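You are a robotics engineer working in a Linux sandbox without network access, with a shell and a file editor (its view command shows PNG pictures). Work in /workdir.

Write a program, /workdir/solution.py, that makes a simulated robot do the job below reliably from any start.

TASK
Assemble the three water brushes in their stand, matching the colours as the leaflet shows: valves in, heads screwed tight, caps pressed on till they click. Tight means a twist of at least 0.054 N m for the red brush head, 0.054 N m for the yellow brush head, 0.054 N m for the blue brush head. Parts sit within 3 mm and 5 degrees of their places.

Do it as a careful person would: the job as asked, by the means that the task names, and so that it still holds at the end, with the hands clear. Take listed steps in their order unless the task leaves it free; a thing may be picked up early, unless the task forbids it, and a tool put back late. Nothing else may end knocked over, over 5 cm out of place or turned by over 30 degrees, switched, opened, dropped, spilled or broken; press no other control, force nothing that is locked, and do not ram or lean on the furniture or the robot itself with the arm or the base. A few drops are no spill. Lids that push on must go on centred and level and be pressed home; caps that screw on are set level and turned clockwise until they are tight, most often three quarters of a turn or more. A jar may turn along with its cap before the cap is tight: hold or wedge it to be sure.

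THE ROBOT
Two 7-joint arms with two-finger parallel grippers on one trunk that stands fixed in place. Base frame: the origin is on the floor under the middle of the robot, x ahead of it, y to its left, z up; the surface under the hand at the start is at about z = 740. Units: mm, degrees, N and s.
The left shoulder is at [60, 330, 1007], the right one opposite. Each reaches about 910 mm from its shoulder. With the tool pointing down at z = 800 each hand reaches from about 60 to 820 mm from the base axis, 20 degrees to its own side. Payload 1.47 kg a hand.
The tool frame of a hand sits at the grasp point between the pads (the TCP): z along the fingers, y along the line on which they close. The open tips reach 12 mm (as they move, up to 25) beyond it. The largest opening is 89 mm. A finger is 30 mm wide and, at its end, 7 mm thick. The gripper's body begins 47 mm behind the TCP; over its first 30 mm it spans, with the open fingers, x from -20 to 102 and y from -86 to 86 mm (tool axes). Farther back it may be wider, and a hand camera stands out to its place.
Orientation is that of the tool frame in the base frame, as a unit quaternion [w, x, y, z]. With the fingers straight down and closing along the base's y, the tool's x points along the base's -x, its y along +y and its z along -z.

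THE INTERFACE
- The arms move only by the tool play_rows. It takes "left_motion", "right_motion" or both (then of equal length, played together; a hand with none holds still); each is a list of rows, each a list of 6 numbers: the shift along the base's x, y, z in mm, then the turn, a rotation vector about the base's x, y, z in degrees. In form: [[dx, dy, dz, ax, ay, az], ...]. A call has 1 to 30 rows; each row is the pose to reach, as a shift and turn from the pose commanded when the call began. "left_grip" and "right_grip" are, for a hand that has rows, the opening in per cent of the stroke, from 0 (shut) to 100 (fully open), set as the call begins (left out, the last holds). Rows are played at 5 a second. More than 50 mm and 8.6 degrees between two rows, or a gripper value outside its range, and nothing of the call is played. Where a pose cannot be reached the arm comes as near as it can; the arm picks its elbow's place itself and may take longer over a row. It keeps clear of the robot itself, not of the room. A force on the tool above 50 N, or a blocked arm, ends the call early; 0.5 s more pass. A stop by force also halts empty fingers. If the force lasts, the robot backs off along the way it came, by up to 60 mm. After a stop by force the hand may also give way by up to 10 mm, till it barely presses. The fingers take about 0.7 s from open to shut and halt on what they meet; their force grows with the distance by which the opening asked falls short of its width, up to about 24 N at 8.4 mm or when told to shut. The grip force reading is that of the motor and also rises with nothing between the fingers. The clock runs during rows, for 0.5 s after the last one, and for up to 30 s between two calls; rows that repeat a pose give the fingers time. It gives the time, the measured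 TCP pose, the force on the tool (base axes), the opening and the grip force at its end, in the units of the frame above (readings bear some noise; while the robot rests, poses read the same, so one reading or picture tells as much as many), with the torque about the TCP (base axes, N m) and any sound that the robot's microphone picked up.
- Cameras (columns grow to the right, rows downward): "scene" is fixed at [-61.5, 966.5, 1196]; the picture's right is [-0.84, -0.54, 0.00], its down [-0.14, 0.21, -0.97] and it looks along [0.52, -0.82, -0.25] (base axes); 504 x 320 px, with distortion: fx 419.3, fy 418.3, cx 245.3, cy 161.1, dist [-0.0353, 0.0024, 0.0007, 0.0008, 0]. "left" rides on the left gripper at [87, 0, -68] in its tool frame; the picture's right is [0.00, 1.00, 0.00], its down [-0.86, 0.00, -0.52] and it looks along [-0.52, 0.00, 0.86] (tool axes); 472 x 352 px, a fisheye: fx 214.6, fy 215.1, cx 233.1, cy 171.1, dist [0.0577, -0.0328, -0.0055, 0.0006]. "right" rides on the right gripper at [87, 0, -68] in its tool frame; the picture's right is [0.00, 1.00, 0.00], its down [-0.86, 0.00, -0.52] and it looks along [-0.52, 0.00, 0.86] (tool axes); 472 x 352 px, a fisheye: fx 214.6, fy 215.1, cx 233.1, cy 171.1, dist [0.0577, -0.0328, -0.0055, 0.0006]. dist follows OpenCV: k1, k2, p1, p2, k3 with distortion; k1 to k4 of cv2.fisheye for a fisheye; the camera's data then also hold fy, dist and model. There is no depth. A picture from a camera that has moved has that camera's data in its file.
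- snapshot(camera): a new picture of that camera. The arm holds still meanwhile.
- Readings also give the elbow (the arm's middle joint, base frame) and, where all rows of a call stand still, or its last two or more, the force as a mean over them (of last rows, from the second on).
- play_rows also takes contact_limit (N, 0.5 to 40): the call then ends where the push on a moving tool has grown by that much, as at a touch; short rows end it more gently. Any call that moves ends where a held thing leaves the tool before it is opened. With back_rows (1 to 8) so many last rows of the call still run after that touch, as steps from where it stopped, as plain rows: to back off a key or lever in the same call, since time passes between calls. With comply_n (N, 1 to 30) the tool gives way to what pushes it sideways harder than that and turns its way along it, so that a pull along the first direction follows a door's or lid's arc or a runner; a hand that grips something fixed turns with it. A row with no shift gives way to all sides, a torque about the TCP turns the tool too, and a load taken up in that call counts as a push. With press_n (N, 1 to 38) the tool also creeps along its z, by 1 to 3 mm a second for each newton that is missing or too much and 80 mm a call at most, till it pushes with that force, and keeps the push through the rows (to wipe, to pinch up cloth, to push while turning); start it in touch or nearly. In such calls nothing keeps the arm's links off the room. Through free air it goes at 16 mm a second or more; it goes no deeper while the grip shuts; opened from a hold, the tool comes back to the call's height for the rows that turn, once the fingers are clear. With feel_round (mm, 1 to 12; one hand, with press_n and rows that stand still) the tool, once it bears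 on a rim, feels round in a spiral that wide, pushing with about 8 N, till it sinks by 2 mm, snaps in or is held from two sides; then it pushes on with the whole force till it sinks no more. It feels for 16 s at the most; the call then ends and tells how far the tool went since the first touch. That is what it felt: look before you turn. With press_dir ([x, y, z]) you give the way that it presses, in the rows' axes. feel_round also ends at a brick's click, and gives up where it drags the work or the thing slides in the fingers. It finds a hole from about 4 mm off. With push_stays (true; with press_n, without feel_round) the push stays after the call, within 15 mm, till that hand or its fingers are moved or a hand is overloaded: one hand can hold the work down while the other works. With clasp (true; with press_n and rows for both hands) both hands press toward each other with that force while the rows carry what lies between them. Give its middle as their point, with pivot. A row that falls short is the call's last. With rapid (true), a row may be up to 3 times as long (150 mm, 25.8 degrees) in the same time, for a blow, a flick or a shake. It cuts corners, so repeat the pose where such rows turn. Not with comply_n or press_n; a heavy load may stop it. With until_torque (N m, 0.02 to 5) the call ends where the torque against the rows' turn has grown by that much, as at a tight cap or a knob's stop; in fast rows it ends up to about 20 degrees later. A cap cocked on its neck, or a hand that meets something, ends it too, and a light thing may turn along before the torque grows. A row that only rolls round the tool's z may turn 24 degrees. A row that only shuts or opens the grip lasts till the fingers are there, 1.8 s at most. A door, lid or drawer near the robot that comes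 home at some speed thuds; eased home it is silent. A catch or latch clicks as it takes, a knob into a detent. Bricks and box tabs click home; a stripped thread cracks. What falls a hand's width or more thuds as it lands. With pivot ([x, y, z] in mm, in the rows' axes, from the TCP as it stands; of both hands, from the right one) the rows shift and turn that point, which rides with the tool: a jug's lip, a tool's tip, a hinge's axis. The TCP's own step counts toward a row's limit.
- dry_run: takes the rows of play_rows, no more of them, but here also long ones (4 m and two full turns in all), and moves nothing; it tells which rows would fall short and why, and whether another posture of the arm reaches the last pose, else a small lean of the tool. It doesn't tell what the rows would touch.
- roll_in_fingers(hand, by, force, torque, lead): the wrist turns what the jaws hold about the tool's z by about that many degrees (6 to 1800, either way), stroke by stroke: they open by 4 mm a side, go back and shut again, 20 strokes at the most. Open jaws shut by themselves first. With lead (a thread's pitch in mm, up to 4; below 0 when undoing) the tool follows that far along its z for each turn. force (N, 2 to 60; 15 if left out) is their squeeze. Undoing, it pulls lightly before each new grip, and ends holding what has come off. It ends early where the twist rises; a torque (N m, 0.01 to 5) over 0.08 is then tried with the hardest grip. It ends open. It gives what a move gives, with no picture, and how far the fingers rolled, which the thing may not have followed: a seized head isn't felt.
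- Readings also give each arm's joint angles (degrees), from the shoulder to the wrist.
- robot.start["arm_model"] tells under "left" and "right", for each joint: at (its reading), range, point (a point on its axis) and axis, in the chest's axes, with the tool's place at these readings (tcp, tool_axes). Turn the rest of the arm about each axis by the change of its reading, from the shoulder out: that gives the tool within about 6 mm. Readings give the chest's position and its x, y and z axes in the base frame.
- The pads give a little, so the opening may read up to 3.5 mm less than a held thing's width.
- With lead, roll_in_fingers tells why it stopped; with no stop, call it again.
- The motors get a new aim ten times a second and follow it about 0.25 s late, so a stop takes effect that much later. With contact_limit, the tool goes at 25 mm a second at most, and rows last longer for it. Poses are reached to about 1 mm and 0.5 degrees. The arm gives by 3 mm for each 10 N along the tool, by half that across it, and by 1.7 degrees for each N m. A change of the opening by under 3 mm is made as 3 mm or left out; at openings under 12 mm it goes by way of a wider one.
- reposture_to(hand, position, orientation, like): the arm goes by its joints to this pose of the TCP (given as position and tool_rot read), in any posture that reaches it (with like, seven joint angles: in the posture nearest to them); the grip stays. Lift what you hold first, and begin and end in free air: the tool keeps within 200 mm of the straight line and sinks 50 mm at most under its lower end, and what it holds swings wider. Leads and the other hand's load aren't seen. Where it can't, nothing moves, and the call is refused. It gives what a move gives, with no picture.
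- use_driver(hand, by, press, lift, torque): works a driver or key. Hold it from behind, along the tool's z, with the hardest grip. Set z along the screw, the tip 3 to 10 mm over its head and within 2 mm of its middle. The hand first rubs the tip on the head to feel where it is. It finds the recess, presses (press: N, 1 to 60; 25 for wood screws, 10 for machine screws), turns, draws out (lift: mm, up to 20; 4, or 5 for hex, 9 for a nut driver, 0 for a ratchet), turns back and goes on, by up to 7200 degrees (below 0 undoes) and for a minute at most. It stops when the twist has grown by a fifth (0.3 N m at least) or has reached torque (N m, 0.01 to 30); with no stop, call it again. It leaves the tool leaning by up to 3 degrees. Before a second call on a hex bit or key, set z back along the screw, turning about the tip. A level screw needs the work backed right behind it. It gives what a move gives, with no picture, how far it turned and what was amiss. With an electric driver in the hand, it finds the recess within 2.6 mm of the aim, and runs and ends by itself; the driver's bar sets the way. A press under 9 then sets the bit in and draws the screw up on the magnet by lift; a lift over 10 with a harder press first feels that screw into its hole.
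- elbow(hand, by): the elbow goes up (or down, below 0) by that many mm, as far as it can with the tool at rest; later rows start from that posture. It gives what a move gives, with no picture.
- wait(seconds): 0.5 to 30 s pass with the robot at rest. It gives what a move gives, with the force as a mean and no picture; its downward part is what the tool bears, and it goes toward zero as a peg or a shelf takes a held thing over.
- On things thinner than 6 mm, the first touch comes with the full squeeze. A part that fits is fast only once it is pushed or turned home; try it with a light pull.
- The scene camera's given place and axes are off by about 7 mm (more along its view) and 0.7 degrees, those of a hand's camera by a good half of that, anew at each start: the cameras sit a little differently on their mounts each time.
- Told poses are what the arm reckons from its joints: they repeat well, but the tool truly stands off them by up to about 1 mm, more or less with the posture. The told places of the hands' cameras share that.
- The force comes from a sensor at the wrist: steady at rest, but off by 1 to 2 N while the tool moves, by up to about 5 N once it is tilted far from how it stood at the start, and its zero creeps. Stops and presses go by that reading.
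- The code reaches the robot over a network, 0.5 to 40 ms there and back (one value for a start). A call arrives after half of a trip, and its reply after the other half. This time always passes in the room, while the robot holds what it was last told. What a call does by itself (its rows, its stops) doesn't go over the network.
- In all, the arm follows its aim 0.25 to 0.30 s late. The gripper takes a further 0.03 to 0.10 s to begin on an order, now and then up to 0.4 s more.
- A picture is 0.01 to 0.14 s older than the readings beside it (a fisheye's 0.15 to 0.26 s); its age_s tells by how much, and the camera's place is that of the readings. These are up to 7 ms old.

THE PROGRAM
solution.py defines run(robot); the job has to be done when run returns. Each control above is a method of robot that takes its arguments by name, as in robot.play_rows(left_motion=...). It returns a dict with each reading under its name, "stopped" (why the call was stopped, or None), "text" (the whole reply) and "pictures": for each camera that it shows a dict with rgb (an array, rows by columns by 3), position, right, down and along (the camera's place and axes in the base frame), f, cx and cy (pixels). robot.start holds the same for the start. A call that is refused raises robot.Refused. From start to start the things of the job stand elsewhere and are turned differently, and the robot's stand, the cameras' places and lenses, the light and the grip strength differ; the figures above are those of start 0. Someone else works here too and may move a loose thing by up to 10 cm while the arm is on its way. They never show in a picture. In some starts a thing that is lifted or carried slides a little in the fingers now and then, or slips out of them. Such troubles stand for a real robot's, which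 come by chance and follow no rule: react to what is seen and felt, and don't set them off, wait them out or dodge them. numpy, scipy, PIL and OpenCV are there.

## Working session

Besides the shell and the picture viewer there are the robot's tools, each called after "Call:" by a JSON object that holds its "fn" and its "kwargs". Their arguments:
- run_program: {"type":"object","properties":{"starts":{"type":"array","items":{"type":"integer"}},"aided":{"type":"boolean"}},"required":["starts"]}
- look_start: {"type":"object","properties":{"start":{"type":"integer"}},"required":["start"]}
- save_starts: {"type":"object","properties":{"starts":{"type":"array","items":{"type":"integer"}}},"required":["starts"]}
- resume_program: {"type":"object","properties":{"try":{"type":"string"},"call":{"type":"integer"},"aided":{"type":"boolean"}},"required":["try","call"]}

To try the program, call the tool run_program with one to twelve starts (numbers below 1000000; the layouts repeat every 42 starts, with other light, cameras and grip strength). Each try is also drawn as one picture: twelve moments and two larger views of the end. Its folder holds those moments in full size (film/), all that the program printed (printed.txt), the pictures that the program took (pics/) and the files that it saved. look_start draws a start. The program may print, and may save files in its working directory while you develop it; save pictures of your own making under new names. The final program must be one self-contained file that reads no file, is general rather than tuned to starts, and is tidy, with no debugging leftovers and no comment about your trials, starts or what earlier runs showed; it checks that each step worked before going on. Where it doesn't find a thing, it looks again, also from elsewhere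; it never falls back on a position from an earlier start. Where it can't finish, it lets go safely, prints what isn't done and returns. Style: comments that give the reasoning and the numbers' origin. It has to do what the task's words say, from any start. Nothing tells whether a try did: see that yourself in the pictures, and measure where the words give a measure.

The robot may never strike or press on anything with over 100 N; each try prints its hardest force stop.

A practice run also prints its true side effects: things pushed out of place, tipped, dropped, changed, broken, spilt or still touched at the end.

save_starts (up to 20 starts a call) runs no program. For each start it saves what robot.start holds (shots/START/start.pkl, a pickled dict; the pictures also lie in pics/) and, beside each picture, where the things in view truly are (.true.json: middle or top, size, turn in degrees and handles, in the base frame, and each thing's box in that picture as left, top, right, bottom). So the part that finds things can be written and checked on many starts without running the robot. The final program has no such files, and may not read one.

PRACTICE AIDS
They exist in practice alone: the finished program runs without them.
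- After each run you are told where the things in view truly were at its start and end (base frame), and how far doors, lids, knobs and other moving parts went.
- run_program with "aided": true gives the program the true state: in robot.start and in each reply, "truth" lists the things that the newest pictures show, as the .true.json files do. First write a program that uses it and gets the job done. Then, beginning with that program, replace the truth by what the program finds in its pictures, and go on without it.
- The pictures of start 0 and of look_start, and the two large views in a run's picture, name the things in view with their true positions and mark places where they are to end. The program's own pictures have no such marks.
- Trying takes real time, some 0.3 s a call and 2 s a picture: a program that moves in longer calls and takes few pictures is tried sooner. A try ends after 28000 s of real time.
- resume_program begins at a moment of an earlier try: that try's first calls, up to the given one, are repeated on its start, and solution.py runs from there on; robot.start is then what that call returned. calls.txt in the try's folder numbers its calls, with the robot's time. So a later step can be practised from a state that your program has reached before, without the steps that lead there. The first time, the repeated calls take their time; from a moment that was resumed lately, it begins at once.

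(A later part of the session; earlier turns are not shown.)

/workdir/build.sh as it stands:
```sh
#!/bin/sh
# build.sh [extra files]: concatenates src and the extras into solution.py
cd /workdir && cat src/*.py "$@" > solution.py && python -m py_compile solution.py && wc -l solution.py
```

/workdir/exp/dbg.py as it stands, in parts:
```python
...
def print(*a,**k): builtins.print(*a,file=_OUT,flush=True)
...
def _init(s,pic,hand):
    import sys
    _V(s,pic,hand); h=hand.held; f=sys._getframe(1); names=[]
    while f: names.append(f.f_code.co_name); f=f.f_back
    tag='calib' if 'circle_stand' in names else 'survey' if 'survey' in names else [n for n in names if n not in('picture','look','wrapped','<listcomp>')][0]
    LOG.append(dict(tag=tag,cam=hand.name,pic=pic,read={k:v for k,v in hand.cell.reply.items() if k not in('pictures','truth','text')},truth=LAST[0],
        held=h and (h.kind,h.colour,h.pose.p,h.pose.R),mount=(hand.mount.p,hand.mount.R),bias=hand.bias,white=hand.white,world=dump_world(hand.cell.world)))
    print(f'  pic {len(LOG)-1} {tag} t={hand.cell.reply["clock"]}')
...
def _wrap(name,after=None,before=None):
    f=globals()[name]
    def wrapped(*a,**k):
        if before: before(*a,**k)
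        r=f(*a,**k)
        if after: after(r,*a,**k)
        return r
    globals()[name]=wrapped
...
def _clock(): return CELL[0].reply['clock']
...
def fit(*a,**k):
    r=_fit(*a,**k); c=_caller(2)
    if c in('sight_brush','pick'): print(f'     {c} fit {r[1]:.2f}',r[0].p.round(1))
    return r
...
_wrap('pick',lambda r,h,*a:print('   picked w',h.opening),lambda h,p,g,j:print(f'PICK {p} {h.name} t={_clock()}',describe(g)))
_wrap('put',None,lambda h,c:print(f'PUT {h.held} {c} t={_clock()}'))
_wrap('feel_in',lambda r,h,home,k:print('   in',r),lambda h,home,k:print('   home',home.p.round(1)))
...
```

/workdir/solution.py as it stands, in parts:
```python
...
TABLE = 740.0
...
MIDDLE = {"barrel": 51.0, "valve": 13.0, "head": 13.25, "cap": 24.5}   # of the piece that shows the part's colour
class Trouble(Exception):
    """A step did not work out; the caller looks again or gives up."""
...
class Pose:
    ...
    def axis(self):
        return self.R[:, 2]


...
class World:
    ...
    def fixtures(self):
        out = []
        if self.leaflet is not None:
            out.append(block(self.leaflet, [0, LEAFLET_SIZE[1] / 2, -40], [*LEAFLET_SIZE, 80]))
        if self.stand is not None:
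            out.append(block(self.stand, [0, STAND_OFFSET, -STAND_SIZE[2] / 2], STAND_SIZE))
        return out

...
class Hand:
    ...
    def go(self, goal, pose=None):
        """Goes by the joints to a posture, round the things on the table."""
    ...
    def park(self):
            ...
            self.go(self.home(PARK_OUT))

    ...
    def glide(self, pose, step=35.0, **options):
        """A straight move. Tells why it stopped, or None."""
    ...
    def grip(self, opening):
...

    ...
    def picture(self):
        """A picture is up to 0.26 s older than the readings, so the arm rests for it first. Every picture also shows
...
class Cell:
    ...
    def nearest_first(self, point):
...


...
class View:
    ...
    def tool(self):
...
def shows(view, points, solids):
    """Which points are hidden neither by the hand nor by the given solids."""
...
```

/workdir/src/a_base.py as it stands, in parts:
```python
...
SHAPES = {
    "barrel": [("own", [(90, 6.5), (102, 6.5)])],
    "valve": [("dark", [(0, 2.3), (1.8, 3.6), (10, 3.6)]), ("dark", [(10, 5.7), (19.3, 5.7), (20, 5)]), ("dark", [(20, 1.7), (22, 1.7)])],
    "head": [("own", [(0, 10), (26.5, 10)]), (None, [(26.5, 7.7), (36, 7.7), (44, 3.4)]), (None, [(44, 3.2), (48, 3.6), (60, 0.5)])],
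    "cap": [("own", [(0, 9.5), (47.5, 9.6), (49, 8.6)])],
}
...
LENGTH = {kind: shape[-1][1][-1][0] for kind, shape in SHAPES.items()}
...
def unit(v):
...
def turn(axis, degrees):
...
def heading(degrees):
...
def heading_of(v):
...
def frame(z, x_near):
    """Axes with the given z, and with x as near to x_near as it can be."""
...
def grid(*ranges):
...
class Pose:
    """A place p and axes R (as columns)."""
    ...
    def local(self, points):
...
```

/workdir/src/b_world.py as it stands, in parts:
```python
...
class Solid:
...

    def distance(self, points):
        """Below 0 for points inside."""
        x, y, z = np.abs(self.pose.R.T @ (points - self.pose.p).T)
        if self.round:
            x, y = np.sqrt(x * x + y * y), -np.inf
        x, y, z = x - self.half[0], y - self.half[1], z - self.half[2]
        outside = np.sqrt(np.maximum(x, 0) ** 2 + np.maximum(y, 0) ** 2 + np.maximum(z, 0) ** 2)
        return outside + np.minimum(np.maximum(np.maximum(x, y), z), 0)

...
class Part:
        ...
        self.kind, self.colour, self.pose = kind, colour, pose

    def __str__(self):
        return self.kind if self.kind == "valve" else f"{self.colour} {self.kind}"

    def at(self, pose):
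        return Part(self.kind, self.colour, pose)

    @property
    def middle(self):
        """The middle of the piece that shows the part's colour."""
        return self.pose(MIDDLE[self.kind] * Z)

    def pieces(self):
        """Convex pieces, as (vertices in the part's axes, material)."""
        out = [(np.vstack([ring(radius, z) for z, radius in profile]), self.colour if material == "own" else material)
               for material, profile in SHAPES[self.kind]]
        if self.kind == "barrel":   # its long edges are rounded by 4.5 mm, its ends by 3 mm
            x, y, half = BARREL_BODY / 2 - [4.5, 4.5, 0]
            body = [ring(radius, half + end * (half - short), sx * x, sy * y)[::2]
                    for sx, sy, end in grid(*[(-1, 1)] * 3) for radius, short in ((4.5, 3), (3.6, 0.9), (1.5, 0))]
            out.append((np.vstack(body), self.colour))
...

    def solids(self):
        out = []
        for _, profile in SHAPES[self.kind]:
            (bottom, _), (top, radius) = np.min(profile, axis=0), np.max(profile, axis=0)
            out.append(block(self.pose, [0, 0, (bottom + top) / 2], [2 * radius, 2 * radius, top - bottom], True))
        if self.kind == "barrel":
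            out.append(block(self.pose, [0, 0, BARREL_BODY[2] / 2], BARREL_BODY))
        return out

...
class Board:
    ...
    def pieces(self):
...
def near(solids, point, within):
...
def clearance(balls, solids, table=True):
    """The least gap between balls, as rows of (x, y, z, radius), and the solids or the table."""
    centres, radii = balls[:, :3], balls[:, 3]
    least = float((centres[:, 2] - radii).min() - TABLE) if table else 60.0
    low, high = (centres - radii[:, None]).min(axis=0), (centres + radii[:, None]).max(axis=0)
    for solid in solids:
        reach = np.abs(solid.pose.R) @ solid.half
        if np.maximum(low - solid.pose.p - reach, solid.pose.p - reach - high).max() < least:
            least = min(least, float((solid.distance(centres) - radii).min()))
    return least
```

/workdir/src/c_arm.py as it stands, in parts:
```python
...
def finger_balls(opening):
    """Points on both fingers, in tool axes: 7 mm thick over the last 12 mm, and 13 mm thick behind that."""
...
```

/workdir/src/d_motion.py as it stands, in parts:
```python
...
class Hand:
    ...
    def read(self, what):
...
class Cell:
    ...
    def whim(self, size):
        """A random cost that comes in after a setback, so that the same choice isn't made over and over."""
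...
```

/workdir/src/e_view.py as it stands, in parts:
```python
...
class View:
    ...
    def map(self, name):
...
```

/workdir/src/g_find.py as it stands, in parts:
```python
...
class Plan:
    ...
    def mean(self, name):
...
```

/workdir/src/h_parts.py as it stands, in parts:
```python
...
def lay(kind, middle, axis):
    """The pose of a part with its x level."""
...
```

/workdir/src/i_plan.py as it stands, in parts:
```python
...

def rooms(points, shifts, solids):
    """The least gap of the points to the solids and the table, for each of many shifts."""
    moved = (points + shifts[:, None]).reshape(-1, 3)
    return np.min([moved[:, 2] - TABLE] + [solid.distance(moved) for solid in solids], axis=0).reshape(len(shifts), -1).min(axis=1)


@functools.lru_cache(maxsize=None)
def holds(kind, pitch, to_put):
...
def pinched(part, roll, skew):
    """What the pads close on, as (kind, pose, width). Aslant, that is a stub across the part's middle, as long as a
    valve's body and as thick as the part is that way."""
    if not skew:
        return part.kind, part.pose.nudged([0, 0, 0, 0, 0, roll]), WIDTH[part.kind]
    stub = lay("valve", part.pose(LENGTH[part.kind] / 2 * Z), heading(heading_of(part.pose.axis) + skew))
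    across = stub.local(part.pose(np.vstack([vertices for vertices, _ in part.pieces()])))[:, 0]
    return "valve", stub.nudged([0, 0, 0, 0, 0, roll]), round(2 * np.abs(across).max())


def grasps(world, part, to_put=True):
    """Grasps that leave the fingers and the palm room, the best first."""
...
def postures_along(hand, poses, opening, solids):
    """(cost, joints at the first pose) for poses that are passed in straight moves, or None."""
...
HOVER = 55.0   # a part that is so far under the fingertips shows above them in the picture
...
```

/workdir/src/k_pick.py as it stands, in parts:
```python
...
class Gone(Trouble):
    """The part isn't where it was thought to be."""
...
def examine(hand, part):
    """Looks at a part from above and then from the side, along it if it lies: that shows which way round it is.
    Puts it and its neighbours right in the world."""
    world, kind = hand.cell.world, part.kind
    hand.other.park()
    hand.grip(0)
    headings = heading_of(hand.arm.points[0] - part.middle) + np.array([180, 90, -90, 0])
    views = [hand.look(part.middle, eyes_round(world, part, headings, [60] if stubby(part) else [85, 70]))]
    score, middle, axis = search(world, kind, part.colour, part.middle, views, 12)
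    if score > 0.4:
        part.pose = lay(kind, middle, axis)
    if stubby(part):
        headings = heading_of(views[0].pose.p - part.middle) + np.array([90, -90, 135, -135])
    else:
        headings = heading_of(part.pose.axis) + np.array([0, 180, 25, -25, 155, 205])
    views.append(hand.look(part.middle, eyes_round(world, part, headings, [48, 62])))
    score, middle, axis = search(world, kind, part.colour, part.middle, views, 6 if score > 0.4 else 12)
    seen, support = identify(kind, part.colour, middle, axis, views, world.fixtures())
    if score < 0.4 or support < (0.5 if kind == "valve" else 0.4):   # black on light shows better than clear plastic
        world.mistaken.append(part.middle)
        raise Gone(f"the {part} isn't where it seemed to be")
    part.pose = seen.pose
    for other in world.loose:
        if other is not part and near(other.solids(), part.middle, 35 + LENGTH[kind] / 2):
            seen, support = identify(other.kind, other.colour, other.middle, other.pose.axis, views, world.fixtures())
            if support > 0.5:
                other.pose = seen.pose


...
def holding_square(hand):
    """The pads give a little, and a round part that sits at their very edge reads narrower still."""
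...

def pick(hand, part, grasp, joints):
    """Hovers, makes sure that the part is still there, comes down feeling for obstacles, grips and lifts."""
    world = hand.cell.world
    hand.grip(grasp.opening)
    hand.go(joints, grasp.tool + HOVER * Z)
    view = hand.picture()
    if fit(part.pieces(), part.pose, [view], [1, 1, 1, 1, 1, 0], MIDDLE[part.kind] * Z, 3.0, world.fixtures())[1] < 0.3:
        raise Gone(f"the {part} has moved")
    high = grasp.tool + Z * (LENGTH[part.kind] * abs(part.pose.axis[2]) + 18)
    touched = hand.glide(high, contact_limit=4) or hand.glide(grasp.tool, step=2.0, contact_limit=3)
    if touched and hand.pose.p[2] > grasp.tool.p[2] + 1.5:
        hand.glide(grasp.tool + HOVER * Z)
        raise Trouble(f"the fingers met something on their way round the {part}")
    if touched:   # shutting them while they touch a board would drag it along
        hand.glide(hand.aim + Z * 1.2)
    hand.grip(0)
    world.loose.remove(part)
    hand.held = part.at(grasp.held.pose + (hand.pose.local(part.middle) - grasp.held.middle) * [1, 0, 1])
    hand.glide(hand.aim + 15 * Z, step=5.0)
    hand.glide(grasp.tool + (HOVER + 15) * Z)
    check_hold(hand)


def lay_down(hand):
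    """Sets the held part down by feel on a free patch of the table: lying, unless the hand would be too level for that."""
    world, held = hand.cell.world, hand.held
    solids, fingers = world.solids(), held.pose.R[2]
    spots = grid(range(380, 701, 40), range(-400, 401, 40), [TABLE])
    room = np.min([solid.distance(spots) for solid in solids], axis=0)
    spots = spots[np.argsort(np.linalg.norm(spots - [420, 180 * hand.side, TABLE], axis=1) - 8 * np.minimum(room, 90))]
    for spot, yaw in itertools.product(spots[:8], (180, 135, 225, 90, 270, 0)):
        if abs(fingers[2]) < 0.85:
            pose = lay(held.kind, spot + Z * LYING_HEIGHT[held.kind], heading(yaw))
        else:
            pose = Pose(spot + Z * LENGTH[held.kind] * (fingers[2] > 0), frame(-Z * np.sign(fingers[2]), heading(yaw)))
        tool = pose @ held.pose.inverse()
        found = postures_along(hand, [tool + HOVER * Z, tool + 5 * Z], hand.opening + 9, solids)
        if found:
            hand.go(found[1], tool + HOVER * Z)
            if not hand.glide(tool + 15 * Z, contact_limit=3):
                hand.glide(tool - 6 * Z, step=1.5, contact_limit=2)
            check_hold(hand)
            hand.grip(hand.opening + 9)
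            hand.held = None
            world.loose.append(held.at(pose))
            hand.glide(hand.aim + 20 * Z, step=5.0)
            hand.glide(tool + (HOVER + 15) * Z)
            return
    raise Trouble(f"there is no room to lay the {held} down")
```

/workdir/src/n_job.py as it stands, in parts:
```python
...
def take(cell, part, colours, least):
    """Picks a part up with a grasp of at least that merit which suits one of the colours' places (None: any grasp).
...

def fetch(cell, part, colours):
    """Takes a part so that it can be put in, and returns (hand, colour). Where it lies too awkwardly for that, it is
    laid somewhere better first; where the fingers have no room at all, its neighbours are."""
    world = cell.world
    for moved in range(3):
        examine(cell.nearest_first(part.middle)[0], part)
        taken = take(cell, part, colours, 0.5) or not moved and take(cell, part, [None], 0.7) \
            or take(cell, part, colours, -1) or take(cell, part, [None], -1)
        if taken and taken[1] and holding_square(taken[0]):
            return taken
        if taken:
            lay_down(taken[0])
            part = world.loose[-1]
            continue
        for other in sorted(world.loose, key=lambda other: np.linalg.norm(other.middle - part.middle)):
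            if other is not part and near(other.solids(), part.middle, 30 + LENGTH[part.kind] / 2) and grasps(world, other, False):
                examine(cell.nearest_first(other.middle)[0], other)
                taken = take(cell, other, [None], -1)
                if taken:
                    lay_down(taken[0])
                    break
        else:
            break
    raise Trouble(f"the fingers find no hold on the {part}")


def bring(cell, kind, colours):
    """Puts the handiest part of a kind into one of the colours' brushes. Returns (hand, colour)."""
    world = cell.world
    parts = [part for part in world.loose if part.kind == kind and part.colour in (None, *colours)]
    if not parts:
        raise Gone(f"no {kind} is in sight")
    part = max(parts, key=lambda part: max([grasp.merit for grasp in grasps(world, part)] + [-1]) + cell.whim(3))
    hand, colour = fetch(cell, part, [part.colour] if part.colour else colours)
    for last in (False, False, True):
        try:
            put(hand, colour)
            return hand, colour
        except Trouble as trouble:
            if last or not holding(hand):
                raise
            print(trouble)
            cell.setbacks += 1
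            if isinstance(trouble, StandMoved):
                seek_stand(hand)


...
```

```bash
cd /workdir && export OMP_NUM_THREADS=1 && python - <<'E'
def sub(f,old,new,n=1):
    s=open(f).read(); assert s.count(old)==n,(f,old,s.count(old)); open(f,'w').write(s.replace(old,new))
def between(f,a,b,new):
    s=open(f).read(); i=s.index(a); j=s.index(b,i) if b else len(s); open(f,'w').write(s[:i]+new+s[j:])
open('src/i_plan.py','a').write('''

SHOVE = 40.0   # this far from a wall, the fingers fit round any part


def plan_shove(hand, part):
    """A straight push with shut fingers that takes a part away from other things and toward the robot, as
    (joints to hover with, first pose, last pose, the part's way), or None."""
    world, body = hand.cell.world, part.vertices()
    solids = near(world.solids(skip=[part]), part.middle, 260)
    centre, outward = part.pose(LENGTH[part.kind] / 2 * Z), unit((part.middle - hand.arm.points[0]) * [1, 1, 0])
    options = []
    for way in map(heading, range(0, 360, 20)):
        if rooms(body, np.outer(np.arange(4, SHOVE, 4), way) + 3 * Z, solids).min() < 0:
            continue
        tall = [solid for solid in solids if solid.top > centre[2]]
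        gain = min([40] + [solid.distance(body + SHOVE * way).min() for solid in tall]) - 12 * way @ outward
        for lean, yaw, aside in grid((0, 22, 35), (0, 90, 180, 270), (0, 8, -8)):
            R = turn(np.cross(outward, Z), lean) @ frame(-Z, heading(heading_of(way) + yaw))
            fingers = finger_balls(0)[:, :3] @ R.T
            lowest = fingers[:, 2].min()
            edge = fingers[fingers[:, 2] < lowest + 4].mean(axis=0)
            at = np.r_[(centre - edge + aside * np.cross(Z, way))[:2], body[:, 2].min() + 2 - lowest]
            # The fingers come down behind the part, as near to it as leaves them 2 mm.
            backs = at - np.outer(np.arange(8, 90, 2), way)
            clear = np.min([rooms(fingers + Z * (up + 10), backs, part.at(part.pose + 10 * Z).solids()) for up in (0, 8, 16)], axis=0) > 2
            first = Pose(backs[clear.argmax()], R)
            path = np.vstack([np.outer(np.linspace(0, SHOVE, 6), way), np.outer([10, 20], Z)])
            if rooms(first.p + fingers, path, solids).min() > 1 and (abs(aside) < np.ptp(fingers[fingers[:, 2] < lowest + 4] @ np.cross(Z, way)) / 2):
                options.append((gain - 0.1 * lean - 0.6 * abs(aside) - 4 * (yaw % 180 == 0) - hand.cell.whim(20), first, way))
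    for _, first, way in sorted(options, key=lambda option: -option[0])[:80]:
        last = first + (SHOVE + 3) * way
        found = postures_along(hand, [first + HOVER * Z, first, last], 0, solids)
        if found:
            return found[1], first, last, way
    return None
''')
sub('src/b_world.py','''    def solids(self):
        out = []
        for _, profile in SHAPES''','''    def vertices(self):
        return self.pose(np.vstack([vertices for vertices, _ in self.pieces()]))

    def solids(self):
        out = []
        for _, profile in SHAPES''')
sub('src/b_world.py','''    def distance(self, points):''','''    @property
    def reach(self):
        """From its middle along the base's axes."""
        return np.abs(self.pose.R) @ self.half

    def distance(self, points):''')
sub('src/b_world.py','''        reach = np.abs(solid.pose.R) @ solid.half
        if np.maximum(low - solid.pose.p - reach, solid.pose.p - reach - high).max() < least:''','''        if (np.maximum(low - solid.pose.p, solid.pose.p - high) - solid.reach).max() < least:''')
sub('src/i_plan.py','solid.top > centre[2]','solid.pose.p[2] + solid.reach[2] > centre[2]')
sub('src/i_plan.py','stub.local(part.pose(np.vstack([vertices for vertices, _ in part.pieces()])))','stub.local(part.vertices())')
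E
cat > exp/t2.py <<'E'
exec(open('tools/dev.py').read())
c,h,v=at('020_start5',49); w=c.world
p=min([p for p in w.loose if p.kind=='valve'],key=lambda p:abs(p.middle[0]-845))
for pose in (p.pose,lay('valve',np.array([853.1,198.8,745.7]),p.pose.axis)):
    p.pose=pose
    t0=time.time(); r=plan_shove(h,p); print(r and (r[0],r[1].p,r[1].axis,r[1].R[:,1],r[1](25*Z),r[3]),time.time()-t0)
print([ (b.pose.p,b.pose.R[:,0]) for b in w.boards])
E
python exp/t2.py
```

```text
(array([10.61, 55.55,  0.01, 64.23, -0.92, 38.23, 51.23]), array([817.07, 189.53, 771.21]), array([ 0.37, -0.06, -0.93]), array([ 0.59, -0.76,  0.28]), array([826.32, 188.05, 748.03]), array([0.77, 0.64, 0.  ])) 6.589468002319336
(array([ 12.7 ,  62.13,  -6.66,  60.28,  12.1 ,  23.07, -88.23]), array([868.41, 207.17, 767.24]), array([ 0.57, -0.09, -0.82]), array([-0.82, -0.03, -0.57]), array([882.56, 204.83, 746.76]), array([-1.,  0.,  0.])) 5.43743109703064
[(array([692.93, 274.21, 749.  ]), array([1.  , 0.01, 0.  ])), (array([ 684.96, -179.55,  749.  ]), array([-1.,  0.,  0.]))]
```

```bash
cd /workdir && export OMP_NUM_THREADS=1 && python - <<'E'
def sub(f,old,new,n=1):
    s=open(f).read(); assert s.count(old)==n,(f,old,s.count(old)); open(f,'w').write(s.replace(old,new))
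def between(f,a,b,new):
    s=open(f).read(); i=s.index(a); j=s.index(b,i) if b else len(s); open(f,'w').write(s[:i]+new+s[j:])
between('src/i_plan.py','SHOVE = 40.0',None,'''SHOVE = 40.0   # this far from a wall, the fingers fit round any part


def behind(part, way, R):
    """Poses with those axes from which shut fingers push a part that way: 2 mm behind it and 2 mm over its support,
    with their lowest edge squarely behind its middle or, if that edge is long enough, off to either side."""
    fingers, across = finger_balls(0)[:, :3] @ R.T, np.cross(Z, way)
    edge = fingers[fingers[:, 2] < fingers[:, 2].min() + 4]
    level = part.vertices()[:, 2].min() + 2 - edge[:, 2].min()
    for aside in (0, 8, -8) if np.ptp(edge @ across) > 20 else (0,):
        at = np.r_[(part.pose(LENGTH[part.kind] / 2 * Z) - edge.mean(axis=0) + aside * across)[:2], level]
        places = at - np.outer(np.arange(8, 90, 2), way)
        clear = rooms(np.vstack([edge, fingers[::3], edge + 7 * Z, edge + 14 * Z]), places, part.solids(), table=False) > 2
        yield Pose(places[clear.argmax()], R), abs(aside)


def plan_shove(hand, part):
    """A straight push that takes a part away from other things, and nearer if the hand can't stand upright over it
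    (from 700 mm out), as (joints to hover with, first pose, the way), or None."""
    body, out = part.vertices(), (part.middle - hand.arm.points[0]) * [1, 1, 0]
    solids = near(hand.cell.world.solids(skip=[part]), part.middle, 260)
    close = near(solids, part.middle, LENGTH[part.kind] + 2 * SHOVE)
    tall = [solid for solid in close if solid.pose.p[2] + solid.reach[2] > part.middle[2]]
    options = []
    for way in map(heading, range(0, 360, 20)):
        path = np.outer(np.linspace(0, SHOVE, 8), way)
        if rooms(body + 3 * Z, path[1:], close).min() < 0:
            continue
        gain = min(rooms(body, path[-1:], tall, table=False)[0], 30) - 0.6 * max(np.linalg.norm(out + path[-1]) - 700, 0)
        for lean, yaw in grid((0, 22, 35), (0, 90, 180, 270)):
            R = turn(np.cross(unit(out), Z), lean) @ frame(-Z, heading(heading_of(way) + yaw))
            for first, aside in behind(part, way, R):
                if rooms(first(finger_balls(0)[::3, :3]), np.vstack([path, 10 * Z, 20 * Z]), close).min() > 1:
                    options.append((gain - 0.1 * lean - 0.6 * aside - 4 * (yaw % 180 == 0) - hand.cell.whim(20), first, way))
    for _, first, way in sorted(options, key=lambda option: -option[0])[:80]:
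        found = postures_along(hand, [first + HOVER * Z, first, first + SHOVE * way], 0, solids)
        if found:
            return found[1], first, way
    return None
''')
between('src/i_plan.py','def rooms','@functools','''def rooms(points, shifts, solids, table=True):
    """The least gap of the points to the solids and the table, for each of many shifts."""
    moved = (points + shifts[:, None]).reshape(-1, 3)
    gaps = [moved[:, 2] - (TABLE if table else 0)] + [solid.distance(moved) for solid in solids]
    return np.min(gaps, axis=0).reshape(len(shifts), -1).min(axis=1)


''')
between('src/k_pick.py','def pick(hand','    hand.grip(0)\n    world.loose.remove','''def come_down(hand, part, tool, joints):
    """Hovers, makes sure that the part is still there, and lowers the fingers to a pose by it, feeling for obstacles."""
    hand.go(joints, tool + HOVER * Z)
    view = hand.picture()
    if fit(part.pieces(), part.pose, [view], [1, 1, 1, 1, 1, 0], MIDDLE[part.kind] * Z, 3.0, hand.cell.world.fixtures())[1] < 0.3 \\
            and shows(view, part.vertices(), []).mean() > 0.5:
        raise Gone(f"the {part} has moved")
    high = tool + Z * (LENGTH[part.kind] * abs(part.pose.axis[2]) + 18)
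    touched = hand.glide(high, contact_limit=4) or hand.glide(tool, step=2.0, contact_limit=3)
    if touched and hand.pose.p[2] > tool.p[2] + 1.5:
        hand.glide(tool + HOVER * Z)
        raise Trouble(f"the fingers met something on their way down to the {part}")
    if touched:   # moving them while they touch a board would drag it along
        hand.glide(hand.aim + Z * 1.2)


def shove(hand, part):
    """Pushes a part to where there is more room round it. Tells if this hand could."""
    hand.other.park()
    plan = plan_shove(hand, part)
    if plan:
        joints, first, way = plan
        hand.grip(0)
        come_down(hand, part, first, joints)
        hand.glide(hand.aim + SHOVE * way, step=2.0, contact_limit=4)
        part.pose += (hand.pose.p - first.p) * [1, 1, 0]
        hand.glide(hand.aim - 4 * way)
        hand.glide(hand.aim + HOVER * Z)
    return plan is not None


def pick(hand, part, grasp, joints):
    """Grips a part and lifts it."""
    world = hand.cell.world
    hand.grip(grasp.opening)
    come_down(hand, part, grasp.tool, joints)
''')
between('src/n_job.py','def fetch','def bring','''def make_room(cell, part):
    """Carries off the neighbour that is most in the way of the fingers, or else pushes the part itself clear."""
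    world = cell.world
    for other in sorted(world.loose, key=lambda other: np.linalg.norm(other.middle - part.middle)):
        if other is not part and rooms(part.vertices(), np.zeros((1, 3)), other.solids(), table=False)[0] < 20 and grasps(world, other, False):
            examine(cell.nearest_first(other.middle)[0], other)
            taken = take(cell, other, [None], -1)
            if taken:
                return lay_down(taken[0])
    if not any(shove(hand, part) for hand in cell.nearest_first(part.middle)):
        raise Trouble(f"the fingers can't get at the {part}")


def fetch(cell, part, colours):
    """Takes a part so that it can be put in, and returns (hand, colour). Where it lies too awkwardly for that, it is
    laid somewhere better first."""
    for moved in range(4):
        examine(cell.nearest_first(part.middle)[0], part)
        taken = take(cell, part, colours, 0.5) or not moved and take(cell, part, [None], 0.7) \\
            or take(cell, part, colours, 0.2) or take(cell, part, [None], 0.2)
        if not taken:
            make_room(cell, part)
        elif taken[1] and holding_square(taken[0]):
            return taken
        else:
            part = lay_down(taken[0])
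    raise Trouble(f"the fingers find no hold on the {part}")


''')
sub('src/k_pick.py','''            hand.glide(tool + (HOVER + 15) * Z)
            return
''','''            hand.glide(tool + (HOVER + 15) * Z)
            return world.loose[-1]
''')
sub('src/k_pick.py','''lying, unless the hand would be too level for that."""''','''lying, unless the hand would be too level for
    that. Returns the part as it lies there."""''')
sub('src/n_job.py','''                return lay_down(taken[0])
''','''                lay_down(taken[0])
                return
''')
sub('src/n_job.py','take(cell, other, [None], -1)','take(cell, other, [None], 0.2)')
sub('exp/dbg.py',"if c in('sight_brush','pick')","if c in('sight_brush','come_down')")
sub('exp/dbg.py',"_wrap('put',None","_wrap('plan_shove',lambda r,h,p:print(f'SHOVE {p} {h.name} t={_clock()}',r and (r[1].p,r[1].axis,r[1].R[:,1],r[2])))\n_wrap('put',None")
sub('exp/dbg.py',"if n not in('picture','look','wrapped','<listcomp>')][0]","if n not in('picture','look','wrapped','<listcomp>','take_aim','come_down')][0]")
E
sed -i 's/r\[3\]),time/r[2]),time/' exp/t2.py; python exp/t2.py; ./build.sh exp/dbg.py; python -m pyflakes solution.py 2>&1 | head
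```

```text
(array([ 11.08,  69.01,  -5.77,  40.2 ,   6.68,  48.95, -83.37]), array([854.71, 205.49, 769.03]), array([ 0.37, -0.06, -0.93]), array([-0.93, -0.01, -0.37]), array([863.95, 204.01, 745.85]), array([-1.,  0.,  0.])) 1.319561243057251
(array([  -9.56,   65.63,   32.34,   59.87,  -47.92,   29.14, -147.5 ]), array([863.26, 203.14, 771.02]), array([ 0.57, -0.09, -0.82]), array([ 0.03,  1.  , -0.09]), array([877.41, 200.8 , 750.54]), array([-1.,  0.,  0.])) 0.9735894203186035
[(array([692.93, 274.21, 749.  ]), array([1.  , 0.01, 0.  ])), (array([ 684.96, -179.55,  749.  ]), array([-1.,  0.,  0.]))]
2145 solution.py
python3.13: No module named pyflakes
```

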